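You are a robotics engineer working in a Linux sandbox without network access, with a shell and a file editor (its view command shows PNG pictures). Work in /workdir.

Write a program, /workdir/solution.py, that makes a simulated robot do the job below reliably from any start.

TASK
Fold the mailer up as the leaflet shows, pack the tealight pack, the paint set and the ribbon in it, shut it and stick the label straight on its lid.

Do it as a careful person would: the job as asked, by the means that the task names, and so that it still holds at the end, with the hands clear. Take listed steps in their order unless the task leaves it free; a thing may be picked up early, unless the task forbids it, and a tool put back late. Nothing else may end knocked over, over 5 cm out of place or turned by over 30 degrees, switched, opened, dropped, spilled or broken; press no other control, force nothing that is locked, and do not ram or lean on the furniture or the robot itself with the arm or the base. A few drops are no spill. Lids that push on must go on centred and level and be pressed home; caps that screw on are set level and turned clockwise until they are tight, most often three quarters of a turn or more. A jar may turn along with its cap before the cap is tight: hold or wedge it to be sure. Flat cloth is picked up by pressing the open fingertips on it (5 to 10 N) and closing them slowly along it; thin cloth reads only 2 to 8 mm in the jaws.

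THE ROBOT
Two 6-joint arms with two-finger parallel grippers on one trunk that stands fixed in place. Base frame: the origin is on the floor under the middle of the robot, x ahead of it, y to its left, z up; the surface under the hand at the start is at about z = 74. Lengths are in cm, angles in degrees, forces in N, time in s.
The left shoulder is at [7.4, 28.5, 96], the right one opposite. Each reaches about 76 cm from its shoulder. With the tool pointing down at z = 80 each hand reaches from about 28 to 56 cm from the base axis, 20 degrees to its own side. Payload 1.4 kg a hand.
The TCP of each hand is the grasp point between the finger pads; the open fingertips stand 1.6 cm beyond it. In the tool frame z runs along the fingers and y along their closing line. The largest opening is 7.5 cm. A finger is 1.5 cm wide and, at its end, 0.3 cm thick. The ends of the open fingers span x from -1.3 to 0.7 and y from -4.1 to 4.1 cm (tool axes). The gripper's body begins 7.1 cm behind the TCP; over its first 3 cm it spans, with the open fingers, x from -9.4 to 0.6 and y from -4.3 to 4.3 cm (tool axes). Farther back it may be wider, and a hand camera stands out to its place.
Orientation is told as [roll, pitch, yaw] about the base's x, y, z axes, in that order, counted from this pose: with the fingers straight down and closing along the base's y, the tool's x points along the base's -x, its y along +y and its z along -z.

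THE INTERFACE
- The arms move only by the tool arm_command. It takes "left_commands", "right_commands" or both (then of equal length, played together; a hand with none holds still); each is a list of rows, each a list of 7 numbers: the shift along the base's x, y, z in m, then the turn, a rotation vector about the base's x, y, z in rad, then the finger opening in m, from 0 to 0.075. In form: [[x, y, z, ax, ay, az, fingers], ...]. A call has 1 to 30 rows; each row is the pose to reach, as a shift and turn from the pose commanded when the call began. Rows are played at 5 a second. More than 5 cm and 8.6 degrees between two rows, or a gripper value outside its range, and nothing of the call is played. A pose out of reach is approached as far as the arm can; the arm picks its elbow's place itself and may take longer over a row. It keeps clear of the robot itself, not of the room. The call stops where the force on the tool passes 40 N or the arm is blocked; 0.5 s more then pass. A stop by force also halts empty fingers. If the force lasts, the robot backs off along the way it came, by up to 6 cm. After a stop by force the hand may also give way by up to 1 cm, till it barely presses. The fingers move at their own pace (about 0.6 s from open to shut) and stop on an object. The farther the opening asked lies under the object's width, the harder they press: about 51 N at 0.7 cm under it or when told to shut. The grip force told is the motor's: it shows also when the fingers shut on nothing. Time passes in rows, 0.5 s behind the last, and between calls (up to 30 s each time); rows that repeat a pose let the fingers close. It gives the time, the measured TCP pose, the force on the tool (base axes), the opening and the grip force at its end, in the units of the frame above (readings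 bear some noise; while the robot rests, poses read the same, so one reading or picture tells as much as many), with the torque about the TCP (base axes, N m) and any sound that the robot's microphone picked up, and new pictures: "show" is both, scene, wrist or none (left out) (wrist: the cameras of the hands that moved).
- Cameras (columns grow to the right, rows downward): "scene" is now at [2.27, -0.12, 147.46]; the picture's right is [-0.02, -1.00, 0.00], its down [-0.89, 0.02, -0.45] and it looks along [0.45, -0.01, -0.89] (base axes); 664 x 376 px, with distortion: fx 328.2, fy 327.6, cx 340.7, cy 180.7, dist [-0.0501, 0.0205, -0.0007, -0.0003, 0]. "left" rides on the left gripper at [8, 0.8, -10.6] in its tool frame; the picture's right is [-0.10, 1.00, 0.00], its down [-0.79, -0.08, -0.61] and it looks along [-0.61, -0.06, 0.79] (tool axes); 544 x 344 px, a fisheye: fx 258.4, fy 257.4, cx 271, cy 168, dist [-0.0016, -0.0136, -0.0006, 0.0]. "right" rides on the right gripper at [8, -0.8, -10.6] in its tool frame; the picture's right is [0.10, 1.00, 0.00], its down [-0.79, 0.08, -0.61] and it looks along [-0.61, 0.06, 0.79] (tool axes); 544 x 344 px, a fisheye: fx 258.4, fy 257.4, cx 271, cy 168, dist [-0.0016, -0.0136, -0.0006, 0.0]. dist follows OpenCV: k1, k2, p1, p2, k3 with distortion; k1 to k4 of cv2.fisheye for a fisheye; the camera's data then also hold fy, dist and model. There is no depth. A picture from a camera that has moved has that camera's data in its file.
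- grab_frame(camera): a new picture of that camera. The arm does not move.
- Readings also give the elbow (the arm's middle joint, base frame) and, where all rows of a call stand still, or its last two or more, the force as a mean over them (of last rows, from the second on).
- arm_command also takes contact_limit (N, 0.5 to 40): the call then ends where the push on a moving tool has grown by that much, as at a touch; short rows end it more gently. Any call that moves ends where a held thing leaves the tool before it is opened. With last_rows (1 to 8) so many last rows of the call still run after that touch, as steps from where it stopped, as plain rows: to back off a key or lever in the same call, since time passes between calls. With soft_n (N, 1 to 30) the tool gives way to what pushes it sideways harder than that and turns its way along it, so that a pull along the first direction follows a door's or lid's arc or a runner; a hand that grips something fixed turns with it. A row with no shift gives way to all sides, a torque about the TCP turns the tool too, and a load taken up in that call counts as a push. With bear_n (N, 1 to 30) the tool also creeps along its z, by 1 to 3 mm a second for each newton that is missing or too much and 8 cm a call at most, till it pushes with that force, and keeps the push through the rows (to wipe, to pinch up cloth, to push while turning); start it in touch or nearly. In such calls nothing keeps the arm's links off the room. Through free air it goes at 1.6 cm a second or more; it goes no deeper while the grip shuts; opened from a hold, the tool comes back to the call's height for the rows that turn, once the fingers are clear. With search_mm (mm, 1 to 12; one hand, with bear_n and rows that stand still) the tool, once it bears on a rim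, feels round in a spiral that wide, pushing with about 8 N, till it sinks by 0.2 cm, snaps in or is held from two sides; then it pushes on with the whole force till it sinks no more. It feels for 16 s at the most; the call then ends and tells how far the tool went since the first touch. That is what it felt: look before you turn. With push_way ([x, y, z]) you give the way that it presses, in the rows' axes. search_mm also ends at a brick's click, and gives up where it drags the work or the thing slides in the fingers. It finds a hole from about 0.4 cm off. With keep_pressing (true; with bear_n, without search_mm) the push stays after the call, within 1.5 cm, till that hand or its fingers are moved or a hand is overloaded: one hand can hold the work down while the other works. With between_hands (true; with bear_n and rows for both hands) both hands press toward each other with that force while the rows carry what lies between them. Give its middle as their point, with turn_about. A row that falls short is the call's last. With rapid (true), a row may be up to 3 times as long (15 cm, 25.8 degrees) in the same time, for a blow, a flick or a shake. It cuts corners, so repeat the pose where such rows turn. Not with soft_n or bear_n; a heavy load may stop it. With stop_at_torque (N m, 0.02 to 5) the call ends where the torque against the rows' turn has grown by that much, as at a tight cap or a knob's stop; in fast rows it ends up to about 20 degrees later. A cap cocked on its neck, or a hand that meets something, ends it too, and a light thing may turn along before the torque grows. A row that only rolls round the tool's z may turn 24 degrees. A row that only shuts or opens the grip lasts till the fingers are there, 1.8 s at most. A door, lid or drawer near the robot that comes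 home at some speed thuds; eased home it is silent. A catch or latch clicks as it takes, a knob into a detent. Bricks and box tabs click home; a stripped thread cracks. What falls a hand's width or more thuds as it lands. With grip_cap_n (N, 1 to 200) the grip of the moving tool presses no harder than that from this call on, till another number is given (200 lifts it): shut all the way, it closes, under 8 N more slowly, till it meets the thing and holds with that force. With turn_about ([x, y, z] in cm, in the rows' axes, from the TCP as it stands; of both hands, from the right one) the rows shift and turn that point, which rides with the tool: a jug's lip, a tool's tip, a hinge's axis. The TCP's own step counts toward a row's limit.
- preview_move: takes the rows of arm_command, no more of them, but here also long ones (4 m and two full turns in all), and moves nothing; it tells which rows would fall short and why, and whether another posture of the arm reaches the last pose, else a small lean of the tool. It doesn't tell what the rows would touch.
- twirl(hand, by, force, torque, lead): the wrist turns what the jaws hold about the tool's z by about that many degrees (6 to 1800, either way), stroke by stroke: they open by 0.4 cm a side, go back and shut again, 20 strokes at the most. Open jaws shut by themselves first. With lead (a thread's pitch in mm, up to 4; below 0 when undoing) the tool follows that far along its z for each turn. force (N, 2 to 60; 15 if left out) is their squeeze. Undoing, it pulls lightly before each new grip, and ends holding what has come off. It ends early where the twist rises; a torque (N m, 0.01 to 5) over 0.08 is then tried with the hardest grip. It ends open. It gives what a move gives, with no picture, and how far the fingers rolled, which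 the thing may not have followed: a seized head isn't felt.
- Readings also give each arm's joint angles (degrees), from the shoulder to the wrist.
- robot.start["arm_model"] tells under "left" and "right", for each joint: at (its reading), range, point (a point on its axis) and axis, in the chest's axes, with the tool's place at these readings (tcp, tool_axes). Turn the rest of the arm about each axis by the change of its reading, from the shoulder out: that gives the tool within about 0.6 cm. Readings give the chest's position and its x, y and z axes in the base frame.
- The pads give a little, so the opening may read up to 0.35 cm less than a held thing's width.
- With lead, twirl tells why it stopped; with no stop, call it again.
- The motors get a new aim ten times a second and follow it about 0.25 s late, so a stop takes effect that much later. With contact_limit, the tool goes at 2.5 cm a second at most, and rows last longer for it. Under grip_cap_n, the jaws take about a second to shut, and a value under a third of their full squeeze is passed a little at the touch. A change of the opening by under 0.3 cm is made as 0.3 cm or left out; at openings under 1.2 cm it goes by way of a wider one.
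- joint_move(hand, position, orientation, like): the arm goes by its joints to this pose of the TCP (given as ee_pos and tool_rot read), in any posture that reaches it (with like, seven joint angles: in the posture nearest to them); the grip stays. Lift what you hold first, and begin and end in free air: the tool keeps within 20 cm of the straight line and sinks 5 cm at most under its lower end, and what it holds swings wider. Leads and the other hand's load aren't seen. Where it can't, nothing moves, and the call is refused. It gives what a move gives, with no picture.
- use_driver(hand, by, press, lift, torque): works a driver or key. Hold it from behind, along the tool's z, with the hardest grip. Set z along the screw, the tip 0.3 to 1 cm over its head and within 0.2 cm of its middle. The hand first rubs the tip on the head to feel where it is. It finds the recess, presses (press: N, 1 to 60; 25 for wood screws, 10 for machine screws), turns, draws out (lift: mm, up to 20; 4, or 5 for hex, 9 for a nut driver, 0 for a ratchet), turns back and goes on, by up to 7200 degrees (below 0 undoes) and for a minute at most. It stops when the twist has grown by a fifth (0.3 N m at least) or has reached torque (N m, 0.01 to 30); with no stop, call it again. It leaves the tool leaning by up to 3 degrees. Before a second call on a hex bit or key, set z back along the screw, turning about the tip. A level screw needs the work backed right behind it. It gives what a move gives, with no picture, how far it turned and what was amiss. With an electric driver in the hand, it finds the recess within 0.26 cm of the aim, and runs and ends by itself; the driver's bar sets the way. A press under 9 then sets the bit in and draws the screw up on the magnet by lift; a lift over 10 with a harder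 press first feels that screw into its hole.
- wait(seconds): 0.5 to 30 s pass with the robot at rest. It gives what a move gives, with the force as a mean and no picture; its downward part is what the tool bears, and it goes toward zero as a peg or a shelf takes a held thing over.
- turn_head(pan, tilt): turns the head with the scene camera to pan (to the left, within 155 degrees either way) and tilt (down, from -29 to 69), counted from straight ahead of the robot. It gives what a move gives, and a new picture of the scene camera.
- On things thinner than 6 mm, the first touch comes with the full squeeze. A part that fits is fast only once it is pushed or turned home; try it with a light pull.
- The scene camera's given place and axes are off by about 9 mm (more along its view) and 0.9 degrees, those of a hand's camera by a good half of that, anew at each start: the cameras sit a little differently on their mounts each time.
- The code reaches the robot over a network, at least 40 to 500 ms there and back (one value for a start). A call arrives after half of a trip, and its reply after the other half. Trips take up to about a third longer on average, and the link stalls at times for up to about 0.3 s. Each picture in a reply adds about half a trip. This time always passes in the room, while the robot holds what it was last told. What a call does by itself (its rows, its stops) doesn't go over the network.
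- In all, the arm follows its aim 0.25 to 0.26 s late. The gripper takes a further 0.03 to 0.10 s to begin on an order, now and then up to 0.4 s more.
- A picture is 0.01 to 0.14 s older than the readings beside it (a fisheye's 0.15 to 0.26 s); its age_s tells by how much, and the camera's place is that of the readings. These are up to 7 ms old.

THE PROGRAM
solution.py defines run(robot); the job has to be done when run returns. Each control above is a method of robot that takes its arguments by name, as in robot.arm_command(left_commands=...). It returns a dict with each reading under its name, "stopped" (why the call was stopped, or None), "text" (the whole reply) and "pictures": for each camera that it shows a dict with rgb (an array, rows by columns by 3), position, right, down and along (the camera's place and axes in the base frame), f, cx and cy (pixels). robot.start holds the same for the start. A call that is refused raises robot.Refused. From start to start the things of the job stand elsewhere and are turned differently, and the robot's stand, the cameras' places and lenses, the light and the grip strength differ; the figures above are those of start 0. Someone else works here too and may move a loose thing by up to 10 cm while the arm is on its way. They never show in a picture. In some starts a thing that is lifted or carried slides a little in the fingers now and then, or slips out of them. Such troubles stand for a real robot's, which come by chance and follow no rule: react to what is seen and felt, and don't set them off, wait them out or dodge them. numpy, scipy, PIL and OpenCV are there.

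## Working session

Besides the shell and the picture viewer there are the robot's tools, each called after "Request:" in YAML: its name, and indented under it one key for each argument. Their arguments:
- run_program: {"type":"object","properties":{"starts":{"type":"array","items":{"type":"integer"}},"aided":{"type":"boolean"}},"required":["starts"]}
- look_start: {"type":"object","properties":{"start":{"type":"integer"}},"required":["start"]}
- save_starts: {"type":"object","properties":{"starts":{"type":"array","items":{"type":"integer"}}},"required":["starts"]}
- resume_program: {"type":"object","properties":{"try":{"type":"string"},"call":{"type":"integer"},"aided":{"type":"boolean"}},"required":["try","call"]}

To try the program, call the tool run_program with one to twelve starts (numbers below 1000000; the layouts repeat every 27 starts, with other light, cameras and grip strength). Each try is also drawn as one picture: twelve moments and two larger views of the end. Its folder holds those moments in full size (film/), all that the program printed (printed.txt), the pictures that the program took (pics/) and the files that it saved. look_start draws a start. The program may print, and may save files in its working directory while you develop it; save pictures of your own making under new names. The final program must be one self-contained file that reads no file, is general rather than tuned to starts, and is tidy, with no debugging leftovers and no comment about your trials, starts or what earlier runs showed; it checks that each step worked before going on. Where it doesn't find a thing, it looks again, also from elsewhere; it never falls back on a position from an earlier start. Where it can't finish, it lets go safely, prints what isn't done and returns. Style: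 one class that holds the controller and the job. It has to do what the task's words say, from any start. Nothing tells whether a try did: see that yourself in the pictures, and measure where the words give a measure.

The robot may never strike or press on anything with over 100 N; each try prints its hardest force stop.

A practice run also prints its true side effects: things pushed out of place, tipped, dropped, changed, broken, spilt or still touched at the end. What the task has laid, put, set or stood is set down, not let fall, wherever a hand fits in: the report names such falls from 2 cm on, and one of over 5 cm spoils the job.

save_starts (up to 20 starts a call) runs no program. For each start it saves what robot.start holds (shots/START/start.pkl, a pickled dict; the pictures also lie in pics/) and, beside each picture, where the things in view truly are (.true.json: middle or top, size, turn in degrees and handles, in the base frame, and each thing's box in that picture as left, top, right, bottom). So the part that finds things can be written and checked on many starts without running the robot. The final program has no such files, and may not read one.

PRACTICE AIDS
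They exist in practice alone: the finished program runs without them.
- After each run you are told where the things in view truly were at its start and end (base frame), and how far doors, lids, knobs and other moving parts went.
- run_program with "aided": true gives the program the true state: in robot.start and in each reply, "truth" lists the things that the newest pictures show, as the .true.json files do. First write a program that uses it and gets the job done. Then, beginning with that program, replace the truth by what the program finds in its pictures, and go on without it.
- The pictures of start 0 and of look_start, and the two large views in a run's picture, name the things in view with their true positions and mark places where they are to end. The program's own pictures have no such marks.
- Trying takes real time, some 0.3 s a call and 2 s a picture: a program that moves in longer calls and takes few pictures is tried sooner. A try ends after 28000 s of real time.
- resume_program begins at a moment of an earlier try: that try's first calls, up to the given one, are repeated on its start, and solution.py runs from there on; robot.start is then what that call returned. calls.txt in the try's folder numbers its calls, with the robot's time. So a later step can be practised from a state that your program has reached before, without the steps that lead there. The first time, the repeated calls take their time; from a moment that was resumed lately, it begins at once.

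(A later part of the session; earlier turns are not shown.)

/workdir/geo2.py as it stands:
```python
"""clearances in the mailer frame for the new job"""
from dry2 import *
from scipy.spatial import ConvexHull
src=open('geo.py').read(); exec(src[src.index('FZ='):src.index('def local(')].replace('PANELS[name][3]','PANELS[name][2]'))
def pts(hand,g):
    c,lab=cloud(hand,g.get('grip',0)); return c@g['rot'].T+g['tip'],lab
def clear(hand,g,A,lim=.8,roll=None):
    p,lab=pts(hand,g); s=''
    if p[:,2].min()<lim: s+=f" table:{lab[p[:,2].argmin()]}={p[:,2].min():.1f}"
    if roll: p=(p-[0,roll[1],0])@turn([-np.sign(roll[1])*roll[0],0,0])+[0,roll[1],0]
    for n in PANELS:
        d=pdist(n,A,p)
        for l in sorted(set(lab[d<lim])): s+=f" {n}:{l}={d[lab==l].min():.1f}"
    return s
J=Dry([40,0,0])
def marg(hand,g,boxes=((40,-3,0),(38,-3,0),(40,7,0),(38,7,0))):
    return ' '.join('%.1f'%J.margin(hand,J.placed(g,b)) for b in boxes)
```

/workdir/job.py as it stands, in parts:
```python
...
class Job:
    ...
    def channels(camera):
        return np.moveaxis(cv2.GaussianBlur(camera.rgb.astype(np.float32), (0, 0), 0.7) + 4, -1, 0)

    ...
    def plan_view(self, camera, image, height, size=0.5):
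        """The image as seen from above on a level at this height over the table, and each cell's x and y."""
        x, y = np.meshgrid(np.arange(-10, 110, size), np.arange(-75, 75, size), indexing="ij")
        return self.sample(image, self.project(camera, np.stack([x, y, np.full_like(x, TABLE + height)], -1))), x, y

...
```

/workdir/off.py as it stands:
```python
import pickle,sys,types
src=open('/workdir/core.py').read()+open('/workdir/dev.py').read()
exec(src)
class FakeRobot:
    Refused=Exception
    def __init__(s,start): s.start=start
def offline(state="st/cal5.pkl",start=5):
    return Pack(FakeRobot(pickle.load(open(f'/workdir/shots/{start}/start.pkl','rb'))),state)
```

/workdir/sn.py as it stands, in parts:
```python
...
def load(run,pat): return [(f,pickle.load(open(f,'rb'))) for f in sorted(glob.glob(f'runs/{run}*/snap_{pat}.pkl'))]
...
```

```bash
cd /workdir && sed -n 1305,1376p solution.py; sed -n 1475,1785p solution.py
```

```text
                         self.side_poke(hand, 50, 85, 25, 6, 2, 0)], grip_cap_n=200)
        raise RuntimeError(f"the {hand} wall's tabs didn't click home")

    def fold_side(self, hand):
        self.steady_for(hand)
        self.roll_side(hand)
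        self.press_tabs(hand)
        self.locate("lid")

    def hold_tray(self):
        """The right hand takes the finished side wall, unless it has it, and holds the mailer down at its place."""
        for _ in range(3):
            if self.arms["right"].held_box is not None:
                break
            self.approach("right", self.wall_grip("right", 9, grip=3, free=True), "lid")
            self.work("right", self.wall_grip("right", grip=3, step=1.5))
            self.work("right", self.wall_grip("right"), rest=3)
            if 0.5 < self.width("right") < 1.3:
                self.arms["right"].held_box = self.box
            else:
                self.let_go_of_tray()
        if self.arms["right"].held_box is None:
            raise RuntimeError("the side wall can't be held")
        self.locate()
        self.carry("right", self.wall_grip("right"))
        self.work("right", self.wall_grip("right", press=10))

    def steady_for(self, hand):
        """The other hand holds the mailer down while this one folds."""
        return self.hold_front() if hand == "right" else self.hold_tray()

    def let_go_of_tray(self):
        self.work("right", [self.wall_grip("right"), dict(grip=3)], rest=2)
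        self.work("right", self.wall_grip("right", 10, grip=3))
        self.arms["right"].held_box = None

    def change_hands(self):
        if self.arms["left"].held_box is not None:
            self.release_front()
        self.stand_by(*HANDS)
        self.place = self.choose_place(ROOM_LEFT, [39, np.clip(self.box[1], -6, 2), 0])
        self.hold_tray()

    def place_tray(self):
        """Sees to it that the finished mailer stands free where both arms reach it well."""
        if self.arms["right"].held_box is not None:
            self.stand_by("left")
            self.let_go_of_tray()
        self.place = self.choose_place(ROOM_TRAY, [40, np.clip(self.box[1], -6, -1), 0], shoulder=-1)
        if (abs(self.place - self.box) > [1.5, 2, 5]).any():
            self.hold_tray()
            self.let_go_of_tray()
            self.park("right")

    # ---------------------------------------------------------------- packing

    def grasp(self, name, centre, yaw):
        """The best waypoint within reach that takes a thing lying there across its width, or None."""
        away = centre - self.arms["right"].points[0]
        ahead, options, (_, width, height) = atan(away[1], away[0]), [], SIZES[name]
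        for yaw in ahead + np.arange(-60, 61, 20) if name == "ribbon" else [yaw, yaw + 180]:
            for back in range(2, 55, 4):
                for side in (0, -8, 8, -14, 14, -20, 20):
                    spin, lift = turn([0, 0, yaw]), 0.55 + 0.45 * width * sin(abs(side)) - height / 2
                    goal = waypoint(centre + spin @ [-0.4, 0, lift], spin @ turn([side, 0, 0]) @ rpy(0, -back, 0),
                                    min(width + 2.4 - abs(side) / 25, 7.5), step=0.6, back=back, side=side)
                    clear_of_trunk = (goal["tip"] - 28 * goal["rot"][:, 2])[0] > 21.6
                    if clear_of_trunk and self.margin("right", goal, beside(goal, 5 * UP)) > 0.7:
                        options.append((abs(back - 26) / 2 + abs(side) - cos(yaw - ahead), goal))
        return min(options, key=lambda option: option[0])[1] if options else None

    def pull_nearer(self, name, found):
            goal = self.grasp(name, found.centre, found.yaw)
            if (not goal or goal["back"] > 46 or abs(goal["side"]) > 8) and name not in waited:
                waited.add(name)
                failures = 0
                self.to_pack.append(self.to_pack.pop(0))
            elif not goal:
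                self.pull_nearer(name, found)
            else:
                held = self.pick(name, found)
                if held:
                    self.put(name, held)
                self.put_back()
                self.move(right=dict(grip=7.5), grip_cap_n=200)

    # ---------------------------------------------------------------- shutting the lid

    def lid_grip(self, angle, press=0, **more):
        """The right fingers have the upright lid's edge between them."""
        return waypoint(self.folded("lid", [16.5, -7.1, 0], {"back": 90, "lid": angle}), sideways("right", 60, angle),
                        push=-press * UP, **more)

    def fold_wing(self, hand):
        """Swings a wing round into the jaws and squeezes it flat on the lid, so that it stays at a right angle."""
        side, wing = SIDE[hand], hand + "_wing"

        def push(angle, lid, grip, force=0, radius=3.8):
            rot = turn([0, 0, side * np.interp(angle, [45, 150], [15, 0])]) @ sideways(hand, 62 - 4 * side, 5)
            return self.poke(wing, 17.3, side * (8.62 + radius), {"back": 90, "lid": lid, wing: angle}, rot,
                             np.interp(angle, [0, 90, 150, 180], [0.9, 0.6, 0.4, 0.15]), force, grip, side)

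        holder, hold = OTHER[hand], self.pinch(OTHER[hand], 90, station=2)
        clear = beside(hold, [-1.8, 0, 0], grip=5)
        self.place_tray()
        self.stand_by(*HANDS)
        self.approach(holder, beside(clear, 6 * UP, free=True), "lid")
        self.work(holder, [clear, hold], rest=3)
        if not 0.12 < self.width(holder) < 0.7:
            raise RuntimeError("the front wall can't be held")
        self.work(holder, {**hold, "push": -10 * UP})
        self.locate()
        lid = self.angles["lid"]
        self.work(hand, [beside(push(-40, lid, 2), [0, 6 * side, 0], free=True), push(-40, lid, 2)])
        for angle, give, grip in ((25, 12, 3), (50, 14, 5), (70, 11, 6.3), (85, 7, 6.5), (100, 3, 6.3), (125, 2, 4.8)):
            square = push(angle - 10, lid, grip, 3 + angle / 125)["push"]
            self.drive(hand, {**push(angle, lid / 2 + give, grip), "push": square})
        self.work(hand, push(180, 5, 0, 0, 2.4), rest=3)
        path = [push(angle, -3, grip, 0, 3.3) for angle, grip in ((125, 4.2), (100, 5.5), (60, 6))]
        self.work(hand, path + [beside(path[-1], [0, 3.5 * side, 0])])
        self.work(holder, [hold, {**clear, "rows": 4}, beside(clear, 6 * UP)])
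        self.stand_by(*HANDS)
        self.angles["lid"] = 0

    def tuck_grip(self, lid, tuck, back, radius, grip=None, out=50, push=(0, 0, 0)):
        """One left finger lies on the tuck flap; without a given opening, the other lies on the lid's outside."""
        angles, rot = {"back": 90, "lid": lid, "tuck": tuck}, sideways("left", out, back)
        if grip is None:
            normal = np.array([cos(lid), 0, sin(lid)])
            span = self.folded("lid", [15, 0, 0], angles) - self.folded("tuck", [22.95 + radius, 0, -0.3], angles)
            grip = (0.2 + span @ normal) / (rot[:, 1] @ normal)
        return {**self.poke("tuck", 22.95 + radius, 0, angles, rot, 0.3, 0, grip, 1), "push": np.array(push, float)}

    def bend_tuck(self):
        """Bends the tuck flap over in small steps, always pushing square on it; tells whether it came round."""
        behind = self.tuck_grip(6, -35, 0, 4.2, 4)
        self.work("left", [beside(behind, [0, 13, 0], free=True), behind, self.tuck_grip(6, -5, 10, 3.7, 4)])
        tuck, force = 0, 2.5
        for _ in range(25):
            ahead = tuck + 12
            back, grip = (np.interp(ahead, [10, 40, 70, 100], keys) for keys in ([15, 25, 12, -5], [4, 4, 4.6, 5]))
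            push = -(force + ahead / 40) * np.array([cos(ahead + 3), 0, sin(ahead + 3)])
            goal = self.tuck_grip(6, ahead, back, 3.7, grip, push=push)
            self.work(left=beside(goal, self.lid_shift(), push=push), right=dict(push=[-push[0] / 2, 0, -6]), rest=2)
            u, _, z = (self.local(self.where("left")) - goal["rot"][:, 1] * grip / 2 - self.lid_shift()
                       - self.folded("tuck", [22.95, 0, 0], {"back": 90, "lid": 6}))
            tuck = atan(-u, z) - 2
            force += np.clip((ahead - tuck - 2) / 12, -0.6, 0.7)
            if tuck > 98 or not 2 < np.hypot(u, z) < 5.4:
                break
        bent = tuck > 98 and 2 < np.hypot(u, z) < 5.4
        if bent:
            self.work("left", [beside(self.tuck_grip(6, tuck, -8, 3.7), self.lid_shift(), push=-press * UP, rows=4)
                               for tuck, press in ((115, 6), (130, 5), (148, 3.5))], rest=3)
            self.work("left", [self.tuck_grip(6, 115, -5, 3.8), self.tuck_grip(6, 90, 0, 3.8, 5.5)])
        loose = self.tuck_grip(6, 50, 0, 4.4, 6.5)
        self.work("left", [beside(loose, (0 if bent else 3) * UP), beside(loose, [0, 12, 3])], right=dict(push=-6 * UP))
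        return bent

    def lid_shift(self):
        """How far the lid has pushed the right hand aside."""
        return (self.local(self.where("right")) - self.local(self.aim("right")["tip"])) * [1, 1, 0]

    def fold_tuck(self):
        """The right hand holds the lid by its edge while the left one bends the tuck flap."""
        self.place_tray()
        self.stand_by(*HANDS)
        for _ in range(3):
            around = self.lid_grip(np.clip(self.angles["lid"], -15, 0), grip=7)
            self.approach("right", beside(around, [0, -11, 0], free=True), "lid")
            self.work("right", [around, self.lid_grip(3, grip=5), self.lid_grip(5)], rest=3)
            self.work("right", self.lid_grip(5, 6))
            self.angles["lid"] = 5
            self.locate()
            held = self.width("right") > 0.12 and self.local(self.where("right"))[1] > -8.1
            bent = held and any(self.bend_tuck() for _ in range(3))
            self.work("right", self.lid_grip(5, grip=5), rest=2)
            self.work("right", beside(self.lid_grip(5, grip=5), [0, -9, 0]))
            if bent:
                self.angles["tuck"] = 78
                return
        raise RuntimeError("the tuck flap can't be bent")

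    def shut_lid(self):
        """Keeps the tuck flap bent under while the lid swings down behind the front wall, then presses it home."""
        def swing(lid, tuck, grip=None, back=0):
            back += lid - np.interp(lid, [6, 45], [16, 30])
            push = np.interp(lid, [20, 50], [-0.8, 0]), 0, np.interp(lid, [20, 60], [-3.4, -2.4])
            return self.tuck_grip(lid, tuck, back, 3.6, grip, np.interp(lid, [6, 45], [50, 35]), push)

        def press(lid, back, grip, force):
            rot = sideways("left", 35, back)
            return self.poke("lid", 19.93, 0, {"back": 90, "lid": lid}, rot, 0.2, force, grip, -1)

        start = max(self.lid_angle() + 3, 6)
        if start < 65:
            over = beside(swing(start, 50, 6.5, 10), 0.2 * UP)
            self.approach("left", beside(over, [0, 13, 0], free=True))
            self.work("left", [over, {**swing(start, 88, 5, 5), "push": -UP},
                               *({**swing(start, tuck, back=2), "push": -2 * UP} for tuck in (110, 128))], rest=2)
            for lid, tuck in ((25, 130), (45, 132), (55, 132), (65, 132), (75, 128)):
                if lid > start and self.drive("left", swing(lid, tuck), 0.4) > 1.3:
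                    self.work("left", [beside(goal, 0) for goal in (swing(start, 120), swing(start, 88, 5, 5), over)]
                              + [beside(over, [0, 13, 0])])
                    for hand in HANDS[:2 * (lid < 50)]:
                        self.fold_wing(hand)
                    raise RuntimeError("something is in the lid's way")
        else:
            self.approach("left", backed(press(70, 12, 3.7, 0), 8, free=True))
        self.work("left", [{**press(*keys), "rows": 4} for keys in (
            (76, 12, 3.7, 3), (80, 5, 7.5, 4), (87, 3, 7.5, 6), (90, 3, 7.5, 8))], rest=4)
        self.work("left", [press(90, 3, 7.5, 0), backed(press(90, 3, 7.5, 0), 12)])
        self.angles["lid"] = 90
        if self.lid_angle() < 90:
            raise RuntimeError("the lid doesn't stay shut")

    # ---------------------------------------------------------------- the label

    def peel_label(self):
        """Pinches the corner that stands out of the feeder and peels the label off; gives its slip, or None."""
        found, corner = self.seek("left", "label", FEEDER), np.array([-2.4, 3.1, 0])

        def go(path, **more):
            self.move(frame=lambda hand: np.r_[found.centre[:2], found.yaw], **more,
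                      left=[{**goal, "tip": goal["tip"] + (found.centre[2] - TABLE) * UP} for goal in path])

        def peel(angle, force):
            return waypoint([-1.1 - 1.3 * cos(angle), corner[1], 1.3 * sin(angle)], label_grip(angle), step=0.7,
                            push=force * np.array([-cos(angle), 0, sin(angle)]))

        near = waypoint(corner + [-6, 2, 5], label_grip(30), 2.4)
        for _ in range(3):
            go([{**near, "free": True}], step=3.5, rest=2)
            last, found = found, self.find_thing(self.look("left"), "label", FEEDER, found.centre)
            if not found:
                return None
            if np.linalg.norm(found.centre - last.centre) < 1.5:
                break
        frame = [*found.centre[:2], found.yaw]
        pinches = [waypoint(corner, label_grip(dip), 2.4) for dip in range(12, 31, 3)]
        pinch = next((goal for goal in pinches
                      if self.margin("left", self.placed(beside(goal, [-3, 0, FEEDER]), frame)) > 0.5), pinches[-1])
        go([beside(pinch, [-3, 0, 0])], rest=2)
        self.settle("left")
        for back in (0, 0.4, 0.8):
            go([beside(pinch, [-back, 0, 0], step=0.7)], rest=2)
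            self.settle("left")
            self.move(left=dict(grip=0), rest=4, grip_cap_n=200)
            if self.width("left") < 0.2:
                break
            self.move(left=dict(grip=2.4), rest=3)
        else:
            go([beside(pinch, [-3, 0, 0]), near])
            return None
        go([peel(30, 1), peel(45, 2)])
        for force in (3, 5, 7, 9):
            go([peel(65, force)], rest=3)
            if self.where("left")[2] > found.centre[2] + 2.1:
                break
        go([waypoint(corner + [1, 0, 8], label_grip(65), step=0.7), waypoint(corner + [-3, -6, 12], label_grip(65))])
        return self.label_slip()

    def dabs(self, spots):
        """Waypoints of the right fingertips that press on these spots of the lid, one by one."""
        path = []
        for u, v in spots:
            down = waypoint([u, v, LID_TOP], lean("right", 0, 22, 10), push=-6 * UP)
            path += [beside(down, 0.9 * UP), down, down, beside(down, 0.9 * UP)]
        return path

    def lay_label(self):
        """Lays the label down from its far edge on, and holds it there with the right hand to let go of its corner."""
        def lay(angle, height=0, **more):
            return waypoint([3.3 - 5.4 * cos(angle), 3.1, LID_TOP + 5.4 * sin(angle) + height], label_grip(dip), **more)

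        slip = self.slip = self.peel_label() if self.slip is None else self.label_slip()
        if slip is None:
            raise RuntimeError("the label isn't in the fingers")
        self.locate()
        for dip in (30, 34, 38):
            if self.margin("left", self.placed(lay(11), self.box)) > 0.3:
                break
        self.approach("left", beside(lay(30, 7), [-2, 6, 0], free=True))
        self.work(left=lay(30, 2, step=1.5), right=self.beside_lid(), rest=3)
        self.settle("left")
        self.arms["left"].held_box = np.r_[self.at([-slip[0], -slip[1], 0], self.box)[:2], self.box[2] - slip[2]]
        self.slip = None
        self.work("left", [lay(30, 1.5, step=1), *(lay(angle, step=0.5) for angle in (30, 20, 11))], rest=2)
        path = self.dabs([(2.2, -3.2), (2.2, -1.1), (2.2, 1.1), (2.2, 3.2), (0, -3.2), (0, -1.1), (1.2, 0.8)])
        self.work("right", beside(path[0], UP))
        self.settle("right")
        self.work("right", path[:-1] + [dict(push=-10 * UP)], rest=2)
        loose = beside(lay(11), [0.3, 0, 0.5], grip=1.6)
        self.work("left", loose, rest=3)
        self.work("left", [*(beside(loose, [-far, 0.4 * far, 0.15 * far], step=0.7, rot=label_grip(dip + more))
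                             for far, more in ((1.5, 0), (3, 4), (4.3, 10))),
                           beside(loose, [-4, 4, 8], rot=label_grip(55))])
        self.arms["left"].held_box = None
        self.work("right", path[-1])
        self.park("left")

    @staticmethod
    def beside_lid():
        return waypoint([0, -11, LID_TOP + 7], lean("right", 0, 22, 10), free=True)

    def label_on_lid(self):
        self.park(*HANDS)
        self.locate()
        return self.find_thing(self.look(), "label", LID_TOP)

    def stick_label(self):
        """Lays the label on the lid, unless it is there, and presses all of it on."""
        if self.slip is not None or not self.label_on_lid():
            self.lay_label()
        self.approach("right", self.beside_lid())
        self.work("right", [*self.dabs([(u, v) for u in (2.2, 0, -2.2) for v in (-3.4, -1.1, 1.1, 3.4)]),
                            self.beside_lid()])
        found = self.label_on_lid()
        if not found or (abs(self.local(found.centre)[:2]) > [2.2, 4]).any() or abs(found.yaw - self.box[2]) > 10:
            raise RuntimeError("the label isn't straight on the lid")

    def label_slip(self):
        """Lets the label hang before the scene camera; gives how it has slid and turned in the fingers, or None.

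        The turn is read from the free side edge, which a twist of the label doesn't affect, less what it sags.
        """
        self.move(left=waypoint([42, 10, TABLE + 22], label_grip(100), free=True), rest=3)
        self.settle("left")
        camera, rot = self.look(), turn([0, 98, 0])
        centre = self.where("left") + rot @ [2.1, -3.1, 0]
        ways = np.array([[*0.6 * rot[:, 0], 0, 0, 0], [*0.6 * rot[:, 1], 0, 0, 0], [0, 0, 0, *6 * rot[:, 2]]])
        fit = self.fit_thing(camera, "label", self.thing_mask(camera, "label"), centre, rot, ways,
                             np.mgrid[-4:5, -4:5, -6:7].reshape(3, -1).T)
        if fit.score < 0.6:
            return None
        over_edge = np.moveaxis(np.mgrid[-2.4:2.5:0.3, -6:-3:0.05, 0:1], 0, -1)[:, :, 0]
        pixels = self.project(camera, fit.centre + over_edge @ rot.T)
        colours = [self.sample(channel, pixels) for channel in self.channels(camera)]
        step = np.linalg.norm(np.gradient(colours, axis=2), axis=0) ** 4 + 1e-9
        slope = np.polyfit(over_edge[:, 0, 0], step @ over_edge[0, :, 1] / step.sum(1), 1)[0]
        return np.r_[((fit.centre - centre) @ rot)[:2], atan(slope, 1) - 1.5]

    # ---------------------------------------------------------------- the job

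    def steps(self):
        """What is to be done, the method that does it, and the creases that it leaves in doubt if it fails."""
        def flap(name, fold):
            return f"fold the {name.replace('_', ' ')} in", partial(self.fold_flap, name, fold), [name, "lid"]

        def side(hand):
            return (f"roll the {hand} side wall over", partial(self.fold_side, hand),
                    [f"{hand}_outer", f"{hand}_inner"])

        return [("find the flat mailer", self.survey, []),
                ("raise the front wall", self.fold_front, ["front"]),
                flap("right_front_ear", self.fold_front_ear),
                ("raise the back wall", self.fold_back, ["back", "lid"]),
                flap("right_back_ear", self.fold_back_ear),
                ("set the back wall upright", self.straighten_back, ["lid"]),
                side("right"),
                ("change hands", self.change_hands, ["lid"]),
                flap("left_front_ear", self.fold_front_ear),
                flap("left_back_ear", self.fold_back_ear),
                side("left"),
                ("pack the three things", self.pack, ["lid"]),
                flap("left_wing", self.fold_wing),
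                ("bend the tuck flap", self.fold_tuck, ["lid", "tuck"]),
                flap("right_wing", self.fold_wing),
                ("shut the lid", self.shut_lid, []),
                ("stick the label on", self.stick_label, [])]

    def let_go(self):
        """Stops pushing, sets down what is carried, opens both hands and takes them clear of the work."""
        with suppress(RuntimeError, self.robot.Refused):
            self.move(**{hand: dict(push=(0, 0, 0), rows=5) for hand in HANDS})
        self.halt()
        with suppress(RuntimeError, self.robot.Refused):
            self.put_back()
        for hand, arm in self.arms.items():
            if hand == "left" and self.slip is not None:
                continue
            with suppress(RuntimeError, self.robot.Refused):
                self.move(**{hand: dict(grip=min(self.width(hand) + 2.4, 7.5), rows=2)}, rest=2, grip_cap_n=200)
```

```bash
cd /workdir && python - <<'E'
import json,glob,re
rows={}
for d in sorted(glob.glob('shots/*')):
    try: s=int(d.split('/')[-1])
    except: continue
    T={}
    for f in glob.glob(d+'/**/*.true.json',recursive=True):
        j=json.load(open(f))
        L=j if isinstance(j,list) else j.get('things',j)
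        for t in (L if isinstance(L,list) else L.values()):
            T[t['name']]=t
    g=lambda n:[round(v,1) for v in (T[n].get('middle') or T[n].get('top'))[:2]] if n in T else None
    r=rows.setdefault(s%27,{})
    for n in ('mailer','label','label feeder','project board','yellow t-shirt'):
        if g(n) and n not in r: r[n]=g(n)
for k in sorted(rows): print(k,rows[k])
E
cat hook.py | head -80; cat exp.py; cat sm.sh lg.sh
```

```text
# ======================================================== development hook
import pickle, sys, time, traceback
np.set_printoptions(suppress=True, linewidth=170, precision=2)
SHORT = {'front wall':'F','back wall':'B','lid':'L','tuck flap':'T','left front ear':'lfe','right front ear':'rfe','left back ear':'lbe','right back ear':'rbe','left outer wall':'lo','right outer wall':'ro','left wall top':'lt','right wall top':'rt','left inner wall':'li','right inner wall':'ri','left lid wing':'lw','right lid wing':'rw'}
PIV = {'F': (-5.62, 0), 'B': (5.62, 0), 'lo': (0, 9.82), 'ro': (0, -9.82)}
def log(*a):
    with open('log.txt', 'a') as f: print(*a, file=f)
def truebox(truth):
    T = {t['name']: t for t in truth}; m = T.get('mailer')
    if not m: return None
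    A = {SHORT[n[7:]]: t for n, t in T.items() if n[7:] in SHORT}
    y = [atan(A[k]['axis'][1], A[k]['axis'][0]) + o for k, o in (('F', -90), ('B', 90), ('L', 90), ('lo', 0), ('ro', 180)) if k in A]
    return np.array([*m['centre'][:2], np.mean([(a + 180) % 360 - 180 for a in y]) if y else (m['yaw'] + 270) % 360 - 180])
class Counted:
    def __init__(s, robot, n=0): s._r = robot; s.n = n; s.notes = []; s.start = robot.start; s.Refused = robot.Refused; s.truth = robot.start.get('truth') or []
    def __getattr__(s, name):
        f = getattr(s._r, name)
        def call(**k):
            o = f(**k); s.n += 1
            if name == 'preview_move' and 'short' in o['text']: s.notes[:] = [n for n in s.notes if n[:2] != 'PV'] + ['PV%d:' % (1 + sum(int(n[2]) for n in s.notes if n[:2] == 'PV') % 9) + re.sub(r'hand would fall short|the arm would meet|; .*', '', o['text'])[:60]]
            if o.get('truth'): s.truth = o['truth']
            s.notes += re.findall('heard:.*', o.get('text', '')) + ([o['stopped'][:90]] if o.get('stopped') else []) + re.findall('.*short.*', o.get('text', '') if name != 'preview_move' else '')
            return o
        return call
class Dev(Job):
    gauge = np.zeros(3); last = {}; known = {}
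    def caller(s):
        f = sys._getframe(1)
        while f.f_code.co_name in ('move', 'work', 'play', 'drive', 'settle', 'tell', 'approach', 'look', 'carry', 'locate', 'stand_by', 'park', '<genexpr>', '<lambda>'): f = f.f_back
        return f'{f.f_code.co_name}:{f.f_lineno}'
    def tell(s, hands=(), tag=''):
        T = {t['name']: t for t in s.robot.truth}; A = {SHORT[n[7:]]: round(t['now']) for n, t in T.items() if n[7:] in SHORT}
        ch = {k: v for k, v in A.items() if abs(v - s.last.get(k, 0)) > 1.5}; s.last = {**s.last, **ch}; s.known = {**s.known, **A}
        b = truebox(s.robot.truth); box = ''
        if b is not None and s.box is not None:
            d = b - s.gauge - s.box; box = 'd[%.1f,%.1f,%.0f]' % tuple(d) + (' tilt%d' % T['mailer']['tilt'] if T['mailer']['tilt'] > 1 else '')
        H = ' '.join(f"{h[0].upper()}{(s.local(s.where(h)) if s.box is not None else s.where(h)).round(1).tolist()}F{np.array(s.reply[h + '_wrist_force']).round().astype(int).tolist()}g{s.width(h):.1f}/{s.reply[h + '_grip_force']:.0f}".replace(' ', '') for h in hands)
        log(f"[{s.robot.n}] {s.caller()} {tag}", ' '.join(f'{k}={v}' for k, v in ch.items()), '|', box, H, *s.robot.notes); s.robot.notes.clear()
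    def play(s, rows, **k):
        try: super().play(rows, **k)
        finally:
            if s.caller()[:6] != 'settle' and sys._getframe(1).f_code.co_name != 'settle': s.tell(list(rows))
        for c in WATCH.get(s.caller().split(':')[0], ()): s.look(c)
    def move(s, **k):
        P = {h: (k[h] if isinstance(k[h], list) else [k[h]]) for h in HANDS if h in k}
        if s.caller().split(':')[0] not in WATCH: return super().move(**k)
        n = max(map(len, P.values()))
        for i in range(n): super().move(**{**k, **{h: p[i] if i < len(p) else {} for h, p in P.items()}, **({} if i == n - 1 else {'rest': 0})})
    def look(s, name='scene'):
        c = super().look(name)
        pickle.dump(dict(camera=c, box=s.box, angles=s.angles, truth=s.robot.truth, gauge=s.gauge, known=s.known), open(f'snap_{s.robot.n:03d}_{s.caller().split(":")[0]}_{name}.pkl', 'wb'))
        return c
    def fit_mailer(s, camera, loose, reach):
        f = super().fit_mailer(camera, loose, reach); b = truebox(s.robot.truth)
        if reach == 4: return f
        if f and (loose or abs(f.x[:3] / [1, 1, 4]).max() > .3 or f.wrong > 15 or b is None or abs((f.box - b + s.gauge) / [1, 1, 4]).max() > .3): log('    fit', reach, 'moved', f.x[:3], 'err', f.box - (b - s.gauge) if b is not None else '', {k: round(f.angles[k]) for k in loose}, f.matched, f.wrong)
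        if not f: log('    fit none')
        return f
    def calibrate(s, *a):
        ok = super().calibrate(*a); b = truebox(s.robot.truth)
        if ok and b is not None: s.gauge = b - s.box
        log('calibrated', ok, s.box, 'gauge', s.gauge); return ok
    def filling(s):
        a = super().filling(); log('    filling', a, [(t['name'], s.local(t['centre'] - np.r_[s.gauge[:2], 0]).round(1).tolist(), t['yaw'], t['tilt']) for t in s.robot.truth if t['name'] in PLACES]); return a
    def is_bent(s, name):
        r = super().is_bent(name); log('    is_bent', name, r); return r
    def lid_angle(s):
        r = super().lid_angle(); log('    lid_angle', r); return r
    def choose_place(s, *a, **k):
        g = super().choose_place(*a, **k); log('    place', g); return g
    def relocate(s, c):
        super().relocate(c); log('    relocated', s.box, {k: round(s.angles.get(k, 0)) for k in c})
    def save(s, name):
        pickle.dump(dict(n=s.robot.n, seen={h: s.read_joints(h) for h in HANDS}, job={k: v for k, v in s.__dict__.items() if k not in ('robot', 'reply')}), open('ck_' + name + '.pkl', 'wb'))
        log(f"== {name} call {s.robot.n} t={s.reply['time_s']:.0f} cpu={time.process_time():.0f}", s.box, ' '.join(f'{k}={v}' for k, v in s.known.items() if abs(v) > 2))
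NAMES = 'find front rfe back rbe straight rside change lfe lbe lside tea lw tuck rw shut label'.split()
def run(robot):
    j = Dev(Counted(robot))
RESUME=[('126_start155','lw'),('126_start160','lw'),('126_start153','tea'),('126_start143','lw')]
UNTIL='tuck'
#!/bin/sh
# sm.sh RUN... : state at the last step and the failure
for r in "$@"; do for d in runs/$r*; do echo "## $d"; grep '^==' $d/log.txt | tail -1 | cut -c1-210; grep -h 'FAILED\|TROUBLE\|stopped' $d/log.txt | sed "s/'\(work\|move\|play\|run\|add_rows\|leg\|<lambda>\|<genexpr>\):[0-9]*',\? \?//g" | cut -c1-260; done; done
#!/bin/sh
# lg.sh RUN [from-call] [to-call] [width]: log between calls; RUN is a prefix, or 087:14 for a start
d=$(ls -d runs/$(echo $1 | sed 's/:\(.*\)/_start\1/')  runs/$1* 2>/dev/null | head -1)
awk -v n=${2:-40} -v m=${3:-9999} '/^\[/{c=substr($1,2)+0} c>=n && c<=m {print}' $d/log.txt | cut -c1-${4:-170}Traceback (most recent call last):
  File "<stdin>", line 15, in <module>
  File "<stdin>", line 12, in <lambda>
TypeError: 'NoneType' object is not subscriptable
```

```bash
cd /workdir && python - <<'E'
import json,glob,re
rows={}
for d in sorted(glob.glob('shots/*')):
    try: s=int(d.split('/')[-1])
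    except: continue
    T={}
    for f in glob.glob(d+'/**/*.true.json',recursive=True):
        j=json.load(open(f))
        L=j if isinstance(j,list) else j.get('things',j)
        for t in (L if isinstance(L,list) else L.values()):
            T[t['name']]=t
    g=lambda n:[round(v,1) for v in T[n]['centre'][:2]] if n in T and 'centre' in T[n] else None
    r=rows.setdefault(s%27,{})
    for n in ('mailer','label','label feeder','project board','yellow t-shirt'):
        if g(n) and n not in r: r[n]=g(n)
for k in sorted(rows): print(k,rows[k])
E
```

```text
0 {'mailer': [35.5, 4.3], 'label': [44.5, 41.0], 'project board': [38.8, -36.7]}
1 {'mailer': [35.9, -2.0], 'label': [44.5, 36.0], 'project board': [40.9, -40.8]}
2 {'mailer': [42.1, -15.1], 'label': [49.5, 26.0], 'project board': [45.7, -45.0]}
3 {'mailer': [40.9, -13.1], 'label': [49.5, 31.0]}
4 {'mailer': [34.2, 2.3], 'label': [39.5, 36.0], 'project board': [39.2, -34.6]}
5 {'mailer': [42.6, -3.6], 'label': [54.5, 31.0]}
6 {'mailer': [35.7, 2.1], 'label': [44.5, 41.0], 'project board': [41.8, -33.6]}
7 {'mailer': [33.3, -5.3], 'label': [39.5, 31.0]}
8 {'mailer': [32.1, -5.1], 'label': [39.5, 36.0]}
9 {'mailer': [40.0, 1.7], 'label': [49.5, 41.0]}
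10 {'mailer': [34.2, -3.4], 'label': [39.3, 32.1], 'project board': [38.0, -40.9]}
11 {'mailer': [38.8, 7.5], 'label': [44.5, 46.0], 'project board': [44.3, -29.3]}
12 {'mailer': [43.9, -8.3], 'label': [49.5, 36.0]}
13 {'mailer': [46.1, -4.3], 'label': [54.5, 36.0]}
14 {'mailer': [32.1, 11.3], 'label': [39.5, 46.0]}
15 {'mailer': [45.8, -2.8], 'label': [54.5, 36.0]}
16 {'mailer': [33.9, -1.7], 'label': [39.2, 37.9]}
17 {'mailer': [44.5, -2.9], 'label': [54.5, 41.0]}
18 {'mailer': [32.9, 9.2], 'label': [44.5, 46.0]}
19 {'mailer': [32.4, -11.7], 'label': [39.2, 31.0], 'project board': [38.4, -44.1]}
20 {'mailer': [42.3, -8.4], 'label': [49.5, 31.0]}
21 {'mailer': [42.9, 12.0], 'label': [49.5, 46.0]}
22 {'mailer': [35.7, -5.8], 'label': [44.5, 36.0]}
23 {'mailer': [38.7, 3.9], 'label': [49.2, 42.8]}
24 {'mailer': [36.1, 16.5], 'label': [44.5, 46.0]}
25 {'mailer': [32.3, 7.5], 'label': [39.5, 41.0]}
26 {'mailer': [45.2, -8.2], 'label': [54.5, 26.0], 'label feeder': [59.5, 26.0], 'project board': [48.6, -48.4]}
```

```bash
cd /workdir && for d in runs/126_start* runs/12[345]_start*; do [ -f $d/log.txt ] || continue; s=${d##*start}; python - $d $s <<'E'
import sys,re
t=open(sys.argv[1]+'/log.txt').read()
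o=[]
for l in t.split('\n'):
    m=re.match(r'== (\w+) call \d+ t=\d+ cpu=\d+ \[\s*(\S+)',l)
    if m and m[1] in('change','lfe','tea','lw','tuck','rw','shut','label','end'): o.append(f'{m[1]}={float(m[2]):.1f}')
    m=re.match(r'\s+place \[\s*(\S+)',l)
    if m: o.append(f'(p{float(m[1]):.1f})')
print(sys.argv[1][5:],'L%d'%(int(sys.argv[2])%27),' '.join(o))
E
done | cut -c1-220; grep -n "def free_mask" -A12 solution.py; grep -n "def carry" -A22 solution.py; grep -n "place_tray\|ROOM_TRAY" solution.py
```

```text
126_start143 L8 (p38.0) (p38.5) (p38.5) change=37.7 (p39.0) lfe=38.7 tea=39.2 (p40.0) (p40.0) (p40.0) (p40.0) (p40.0) (p40.0) lw=39.2 (p40.0) tuck=39.2 (p40.0) rw=39.4 (p40.0) shut=39.0 label=38.6 end=38.5
126_start146 L11 (p39.5) (p40.4) change=39.5 (p39.0) lfe=38.6 tea=39.1 (p40.0) (p40.0) (p40.0) (p40.0) (p40.0) (p40.0) lw=39.5 (p40.0) (p40.0) (p40.0) tuck=38.7 (p40.0) rw=38.7 (p40.0) shut=38.5 label=37.8 end=37.8
126_start147 L12 (p39.5) change=39.5 (p39.0) lfe=39.6 tea=39.9 (p40.0) (p40.0) (p40.0) (p40.0) (p40.0) (p40.0) lw=40.0 (p40.0) (p40.0) (p40.0) tuck=39.1 (p40.0) rw=39.2 (p40.0) shut=39.4 label=38.7 end=38.6
126_start148 L13 (p39.5) change=39.1 (p39.0) lfe=39.0 tea=39.4 (p40.0) (p40.0) (p40.0) (p40.0) (p40.0) (p40.0) (p40.0) (p40.0) (p40.0) lw=39.4 (p40.0) tuck=39.4 (p40.0) rw=39.8 (p40.0) shut=39.4 label=38.9 end=38.8
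126_start150 L15 (p39.5) change=39.0 (p39.0) lfe=39.0 tea=39.4 (p40.0) (p40.0) (p40.0) (p40.0) (p40.0) (p40.0) lw=39.4 (p40.0) tuck=39.8 (p40.0) rw=40.0 (p40.0) shut=39.4 label=38.6 end=38.5
126_start152 L17 (p39.0) change=38.6 (p39.0) lfe=38.7 tea=39.1 (p40.0) (p40.0) (p40.0) (p40.0) (p40.0) (p40.0) lw=39.6 (p40.0) (p40.0) (p40.0) (p40.0) (p40.0) tuck=39.0 (p40.0) rw=39.1 (p40.0) shut=38.8 label=37.8 end=37
126_start153 L18 (p40.5) (p41.0) change=40.3 (p39.0) lfe=39.1 tea=39.0 (p40.0) (p40.0) (p40.0)
126_start155 L20 (p39.5) change=39.4 (p39.0) lfe=38.6 tea=38.9 (p40.0) (p40.0) (p40.0) (p40.0) (p40.0) (p40.0) lw=38.9 (p40.0) (p40.0) (p40.0) (p40.0) (p40.0) (p40.0)
126_start156 L21 (p41.2) change=41.0 (p39.0) lfe=39.1 tea=39.2 (p40.0) (p40.0) (p40.0) (p40.0) (p40.0) (p40.0) lw=39.7 (p40.0) (p40.0) (p40.0) (p40.0) (p40.0) (p40.0) tuck=39.8 (p40.0) rw=40.1 (p40.0) shut=40.7 label=40.
126_start157 L22 (p39.5) (p38.5) change=39.2 (p39.0) lfe=39.3 tea=39.5 (p40.0) (p40.0) (p40.0) (p40.0) (p40.0) (p40.0) (p40.0) lw=39.9 (p40.0) tuck=40.0 (p40.0) rw=40.3 (p40.0) shut=40.0 label=38.8 end=38.8
126_start158 L23 (p39.5) (p40.0) change=39.1 (p39.0) lfe=38.8 tea=38.9 (p40.0) (p40.0) (p40.0) (p40.0) (p40.0) (p40.0) lw=39.6 (p40.0) (p40.0) (p40.0) tuck=38.5 (p40.0) rw=38.9 (p40.0) shut=38.7 label=37.8 end=37.6
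126_start160 L25 (p41.5) (p41.9) change=41.1 (p38.5) lfe=38.7 tea=38.5 (p40.0) (p40.0) (p40.0) (p40.0) (p40.0) (p40.0) lw=38.7 (p40.0) (p40.0) tuck=39.4 (p40.0) rw=39.6 (p40.0) shut=39.5 label=39.1 end=39.1
123_start139 L4 
124_start143 L8 
125_start140 L5 
503:    def free_mask(self, camera):
504-        """The pixels that show the bare table or the card."""
505-        red, green, blue = self.channels(camera)
506-        warmth = np.log(red / blue)
507-        return ((warmth > np.percentile(warmth[self.card_colours(camera)[1] > 0], 70) - 0.26)
508-                | (red * blue > 1.08 * green ** 2) & (red > 1.15 * green))
509-
510-    # ---------------------------------------------------------------- seeing the mailer
511-
512-    def rims(self, angles, eye):
513-        """Points round each panel, on the face that is seen from eye, in the mailer's frame."""
514-        rims = []
515-        for name, rim in RIMS.items():
1039:    def carry(self, hand, hold):
1040-        """The hand that has the mailer in this hold carries it to its place, and again if it has slid or slipped."""
1041-        arm, goal = self.arms[hand], self.place
1042-        hold = beside(hold, (self.local(self.where(hand)) - hold["tip"]) * UP)
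1043-        for _ in range(3):
1044-            if (abs(self.place - self.box) < [0.8, 1.2, 3]).all() or self.width(hand) < 0.12:
1045-                break
1046-            lifted = beside(hold, 0.5 * UP, step=1.2)
1047-            self.work(hand, lifted)
1048-            self.box, arm.held_box = self.place, goal
1049-            self.work(hand, lifted, rest=2)
1050-            self.settle(hand)
1051-            self.work(hand, {**hold, "push": -6 * UP}, rest=2)
1052-            self.locate()
1053-            goal = goal + np.clip(self.place - self.box, [-2, -2, -6], [2, 2, 6])
1054-        if self.width(hand) < 0.12:
1055-            raise RuntimeError("the mailer slipped out of the fingers")
1056-
1057-    def bend_front(self, hand):
1058-        """Takes the lifted front wall between the fingers and bends it well over; tells whether it was caught."""
1059-        def pinch(*args, **more):
1060-            return self.pinch(hand, *args, station=4, **more)
1061-
61:ROOM_TRAY = np.array([(u, v) for u in (-3, 0, 3, 6) for v in (-11, 11)])
1348:    def place_tray(self):
1353:        self.place = self.choose_place(ROOM_TRAY, [40, np.clip(self.box[1], -6, -1), 0], shoulder=-1)
1421:        self.place_tray()
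1507:        self.place_tray()
1568:        self.place_tray()
```

```bash
cd /workdir && cp job.py old/job_run129.py && grep -n "def plan_view" -A10 solution.py; grep -n "def channels" -A5 solution.py; grep -n "def look" -A14 solution.py; cat sweep.py | head -60; sed -n 1,50p dry.py
```

```text
652:    def plan_view(self, camera, image, height, size=0.5):
653-        """The image as seen from above on a level at this height over the table, and each cell's x and y."""
654-        x, y = np.meshgrid(np.arange(-10, 110, size), np.arange(-75, 75, size), indexing="ij")
655-        return self.sample(image, self.project(camera, np.stack([x, y, np.full_like(x, TABLE + height)], -1))), x, y
656-
657-    def find_blank(self, camera):
658-        plan, x, y = self.plan_view(camera, self.card_colours(camera)[0], CARD)
659-        best = 0.75, None
660-        for yaw in range(-180, 180, 3):
661-            shape = self.silhouette((FLAT @ turn([0, 0, yaw])[:2, :2].T * 2 + 64)[:, ::-1], (129, 129))
662-            _, score, _, (column, row) = cv2.minMaxLoc(cv2.matchTemplate(plan, shape, cv2.TM_CCOEFF_NORMED))
493:    def channels(camera):
494-        return np.moveaxis(cv2.GaussianBlur(camera.rgb.astype(np.float32), (0, 0), 0.7) + 4, -1, 0)
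495-
496-    def card_colours(self, camera):
497-        """Masks of the pink card and the wood, and a picture that is bright on the card."""
498-        red, green, blue = self.channels(camera)
471:    def look(self, name="scene"):
472-        """A new picture of that camera with the place where the camera truly is."""
473-        shot = self.robot.grab_frame(camera=name)["pictures"][name]
474-        axes = Rotation.from_matrix(np.array([shot["right"], shot["down"], shot["along"]]).T).as_matrix()
475-        camera = SimpleNamespace(
476-            rgb=shot["rgb"], position=np.array(shot["position"]), axes=axes, dist=shot["dist"],
477-            fisheye=shot["model"] == "fisheye", focal=np.array([shot["f"], shot["fy"]]),
478-            centre=np.array([shot["cx"], shot["cy"]]))
479-        if name == "scene":
480-            return self.shifted(camera, self.scene_error)
481-        arm = self.arms[name]
482-        camera.q = self.read_joints(name)
483-        tcp, rot = self.fk(arm, camera.q)[:2]
484-        camera.mount = rot.T @ (camera.position - tcp) - TIP, rot.T @ axes
485-        camera.position, camera.axes = self.hand_camera(arm, camera, arm.error)
"""swept volume of the hands in the mailer frame, per step"""
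from geo2 import *
import collections
class Sw(Dry):
    leg=Job.leg
    def __init__(s,box): super().__init__(box); s.log=[]
    def command_for(s,arm):
        f=sys._getframe(1)
        while f.f_code.co_name in('add_rows','move','work','drive','approach','<genexpr>'): f=f.f_back
        g=f
        while g.f_code.co_name in('stand_by','park'): g=g.f_back
        tip,rot=s.true_pose(arm,arm.q); c,lab=cloud(arm.hand,round(arm.grip)); 
        s.log.append((f'{g.f_code.co_name}:{g.f_lineno}{arm.hand[0]}',s.local(c[::2]@rot.T+tip)))
        return None
def steps(j,n):
    j.park(*HANDS); j.log=[]
    if n==0:
        h="right" if j.box[1]>3 else "left"; j.stand_by(*HANDS); j.lift_front_edge(h); j.bend_front(h); j.hold_front(); j.fold_front_ear('right'); j.fold_back(); j.fold_back_ear('right'); j.straighten_back(); j.fold_side('right'); j.release_front(); j.stand_by(*HANDS)
    if n==1: j.w=.8; j.carry_tray(j.box); j.fold_front_ear('left'); j.fold_back_ear('left'); j.fold_side('left'); j.stand_by('left'); j.let_go_of_tray(); j.stand_by('right')
    if n==2:
        for name in PLACES:
            for back in (26,34): j.put(name,SimpleNamespace(centre=rpy(0,-back,0).T@[.4,0,.5],rot=rpy(0,-back,0).T,back=back)); j.park('right')
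        j.angles['front']=90; j.fold_lid_flaps(); j.shut_lid(); j.stick_label()
if __name__=='__main__':
    for n,box in ((0,(39,0,0)),(1,(40,-4,0)),(2,(40,-4,0))):
        j=Sw(box); steps(j,n); R=collections.defaultdict(list)
        for k,p in j.log: R[k].append(p)
        print('phase',n)
        for k,p in R.items():
            p=np.vstack(p); o=''
            for side,h,lim in ((1,9,19),(-1,4.5,19),(-1,12,22)):
                q=p[(p[:,2]<h)&(side*p[:,1]>lim)]
                if len(q): o+=' %s z<%g: v..%.0f u %.0f..%.0f'%('LR'[side<0],h,abs(q[:,1]).max(),q[:,0].min(),q[:,0].max())
            if o: print(' ',k,o,'zmin %.1f'%p[:,2].min())
"""Dry run of exp.py on an ideal robot without physics."""
import sys,builtins
from off import *
class Dry:
    Refused=Exception
    def __init__(s,n=5):
        s.start=dict(pickle.load(open(f'/workdir/shots/{n}/start.pkl','rb'))); s.start['truth']=[]; s.pose=None; s.t=0
    def arm_command(s,**k):
        r=dict(s.start,stopped=None,text='')
        for h in HANDS:
            a=J[0].arms[h]; t,R=Job.fk(a,a.q)[:2]; r[h+'_ee_pos']=t; e=Rotation.from_matrix(R@DOWN).as_euler('xyz',degrees=True); r[h+'_tool_rot']=e; r[h+'_grip_width']=a.grip
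            s.t+=len(k.get(h+'_commands',[]))*.1
        return r
    def grab_frame(s,camera): return s.start
    def wait(s,**k): return s.arm_command()
    turn_head=wait
J=[]; _i=Dev.__init__
def init(s,*a): _i(s,*a); J.append(s); s.reply=s.robot._r.arm_command()
Dev.__init__=init; Dev.snap=Dev.tell=Dev.save=lambda *a,**k:None; Fold.locate=lambda s:None; Dev.ang=lambda s,k:getattr(s,'angles',{}).get(k,60)
Pack.thing=lambda s,n:dict(centre=[0,0,0],yaw=0,tilt=0)
exec(open('/workdir/exp.py').read())
r=Dry(); exp(r); print('dry ok, calls',J[0].robot.n)
```

```bash
cd /workdir && cat > t33.py <<'E'
import glob,json,re,sys,numpy as np,cv2
from types import SimpleNamespace
from PIL import Image
from job import *
j=Job.__new__(Job)
LABELX=[44.5,44.5,49.5,49.5,39.5,54.5,44.5,39.5,39.5,49.5,39.5,44.5,49.5,54.5,39.5,54.5,39.5,54.5,44.5,39.5,49.5,49.5,44.5,49.5,44.5,39.5,54.5]
def cam(f):
    s=json.load(open(f[:-4]+'.json'))
    return SimpleNamespace(rgb=np.asarray(Image.open(f).convert('RGB')),position=np.array(s['position']),axes=np.array([s['right'],s['down'],s['along']]).T,dist=s['dist'],fisheye=False,focal=np.array([s['f'],s['fy']]),centre=np.array([s['cx'],s['cy']]))
def edge(camera):
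    plan,x,y=j.plan_view(camera,j.channels(camera)[0],0)
    rows=np.median(plan[:,abs(y[0])<25],1)
    rise=(rows[2:]-rows[:-2])*((x[1:-1,0]>12)&(x[1:-1,0]<42))
    o=np.argsort(-rise); k=o[0]; second=max(rise[i] for i in o if abs(i-k)>3)
    return x[1+k,0],rise[k],second,rows
out={}
for d in sorted(glob.glob('runs/1[012]*_start*')):
    if not glob.glob(d+'/pics/00[3-9]_scene.png'): continue
    s=int(d.split('start')[-1])
    if s in out: continue
    f=sorted(f for f in glob.glob(d+'/pics/*_scene.png') if '000_' not in f)
    try: e=edge(cam(f[1]))
    except Exception as x: print(d,x); continue
    out[s]=(LABELX[s%27],e[0],round(e[0]-LABELX[s%27]+21.5,1),round(e[1]),round(e[2]))
for s in sorted(out,key=lambda s:out[s]): print(s,*out[s],end=' | ')
E
python t33.py
```

```text
115 39.5 16.5 -1.5 94 11 | 154 39.5 17.5 -0.5 104 10 | 10 39.5 17.5 -0.5 106 19 | 169 39.5 18.0 0.0 94 13 | 139 39.5 18.0 0.0 94 14 | 166 39.5 18.0 0.0 106 17 | 127 39.5 18.0 0.0 118 15 | 112 39.5 18.5 0.5 88 14 | 143 39.5 18.5 0.5 99 13 | 151 39.5 18.5 0.5 100 11 | 14 39.5 18.5 0.5 104 14 | 64 39.5 18.5 0.5 112 18 | 124 39.5 19.0 1.0 98 9 | 70 39.5 19.0 1.0 107 7 | 160 39.5 19.5 1.5 82 10 | 116 39.5 19.5 1.5 90 10 | 7 39.5 19.5 1.5 90 12 | 73 39.5 19.5 1.5 118 15 | 170 39.5 20.0 2.0 94 9 | 25 39.5 20.0 2.0 98 11 | 68 39.5 20.0 2.0 114 14 | 142 39.5 21.0 3.0 97 16 | 153 44.5 22.0 -1.0 48 25 | 162 44.5 22.0 -1.0 85 27 | 76 44.5 22.0 -1.0 91 24 | 0 44.5 22.5 -0.5 74 31 | 78 44.5 22.5 -0.5 77 38 | 163 44.5 22.5 -0.5 101 38 | 108 44.5 23.0 0.0 86 29 | 24 44.5 23.0 0.0 86 36 | 157 44.5 23.0 0.0 86 36 | 135 44.5 23.0 0.0 88 27 | 136 44.5 23.5 0.5 97 34 | 146 44.5 24.0 1.0 82 37 | 22 44.5 24.0 1.0 84 29 | 168 44.5 24.0 1.0 85 40 | 109 44.5 24.5 1.5 85 25 | 130 44.5 24.5 1.5 86 29 | 141 44.5 24.5 1.5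 107 43 | 114 44.5 26.5 3.5 96 35 | 111 49.5 28.0 0.0 87 20 | 9 49.5 28.5 0.5 75 21 | 171 49.5 28.5 0.5 99 29 | 138 49.5 28.5 0.5 106 24 | 63 49.5 29.0 1.0 90 27 | 147 49.5 29.0 1.0 91 21 | 164 49.5 29.0 1.0 91 33 | 155 49.5 29.5 1.5 88 21 | 158 49.5 29.5 1.5 88 27 | 2 49.5 29.5 1.5 91 45 | 165 49.5 29.5 1.5 101 42 | 56 49.5 30.0 2.0 80 31 | 156 49.5 30.5 2.5 78 26 | 13 54.5 32.0 -1.0 68 25 | 150 54.5 32.0 -1.0 87 36 | 113 54.5 32.0 -1.0 118 44 | 148 54.5 32.5 -0.5 71 39 | 167 54.5 32.5 -0.5 106 54 | 152 54.5 33.0 0.0 99 37 | 80 54.5 33.5 0.5 86 33 | 67 54.5 34.0 1.0 83 21 | 140 54.5 34.0 1.0 98 44 | 121 54.5 35.0 2.0 81 30 | 
```

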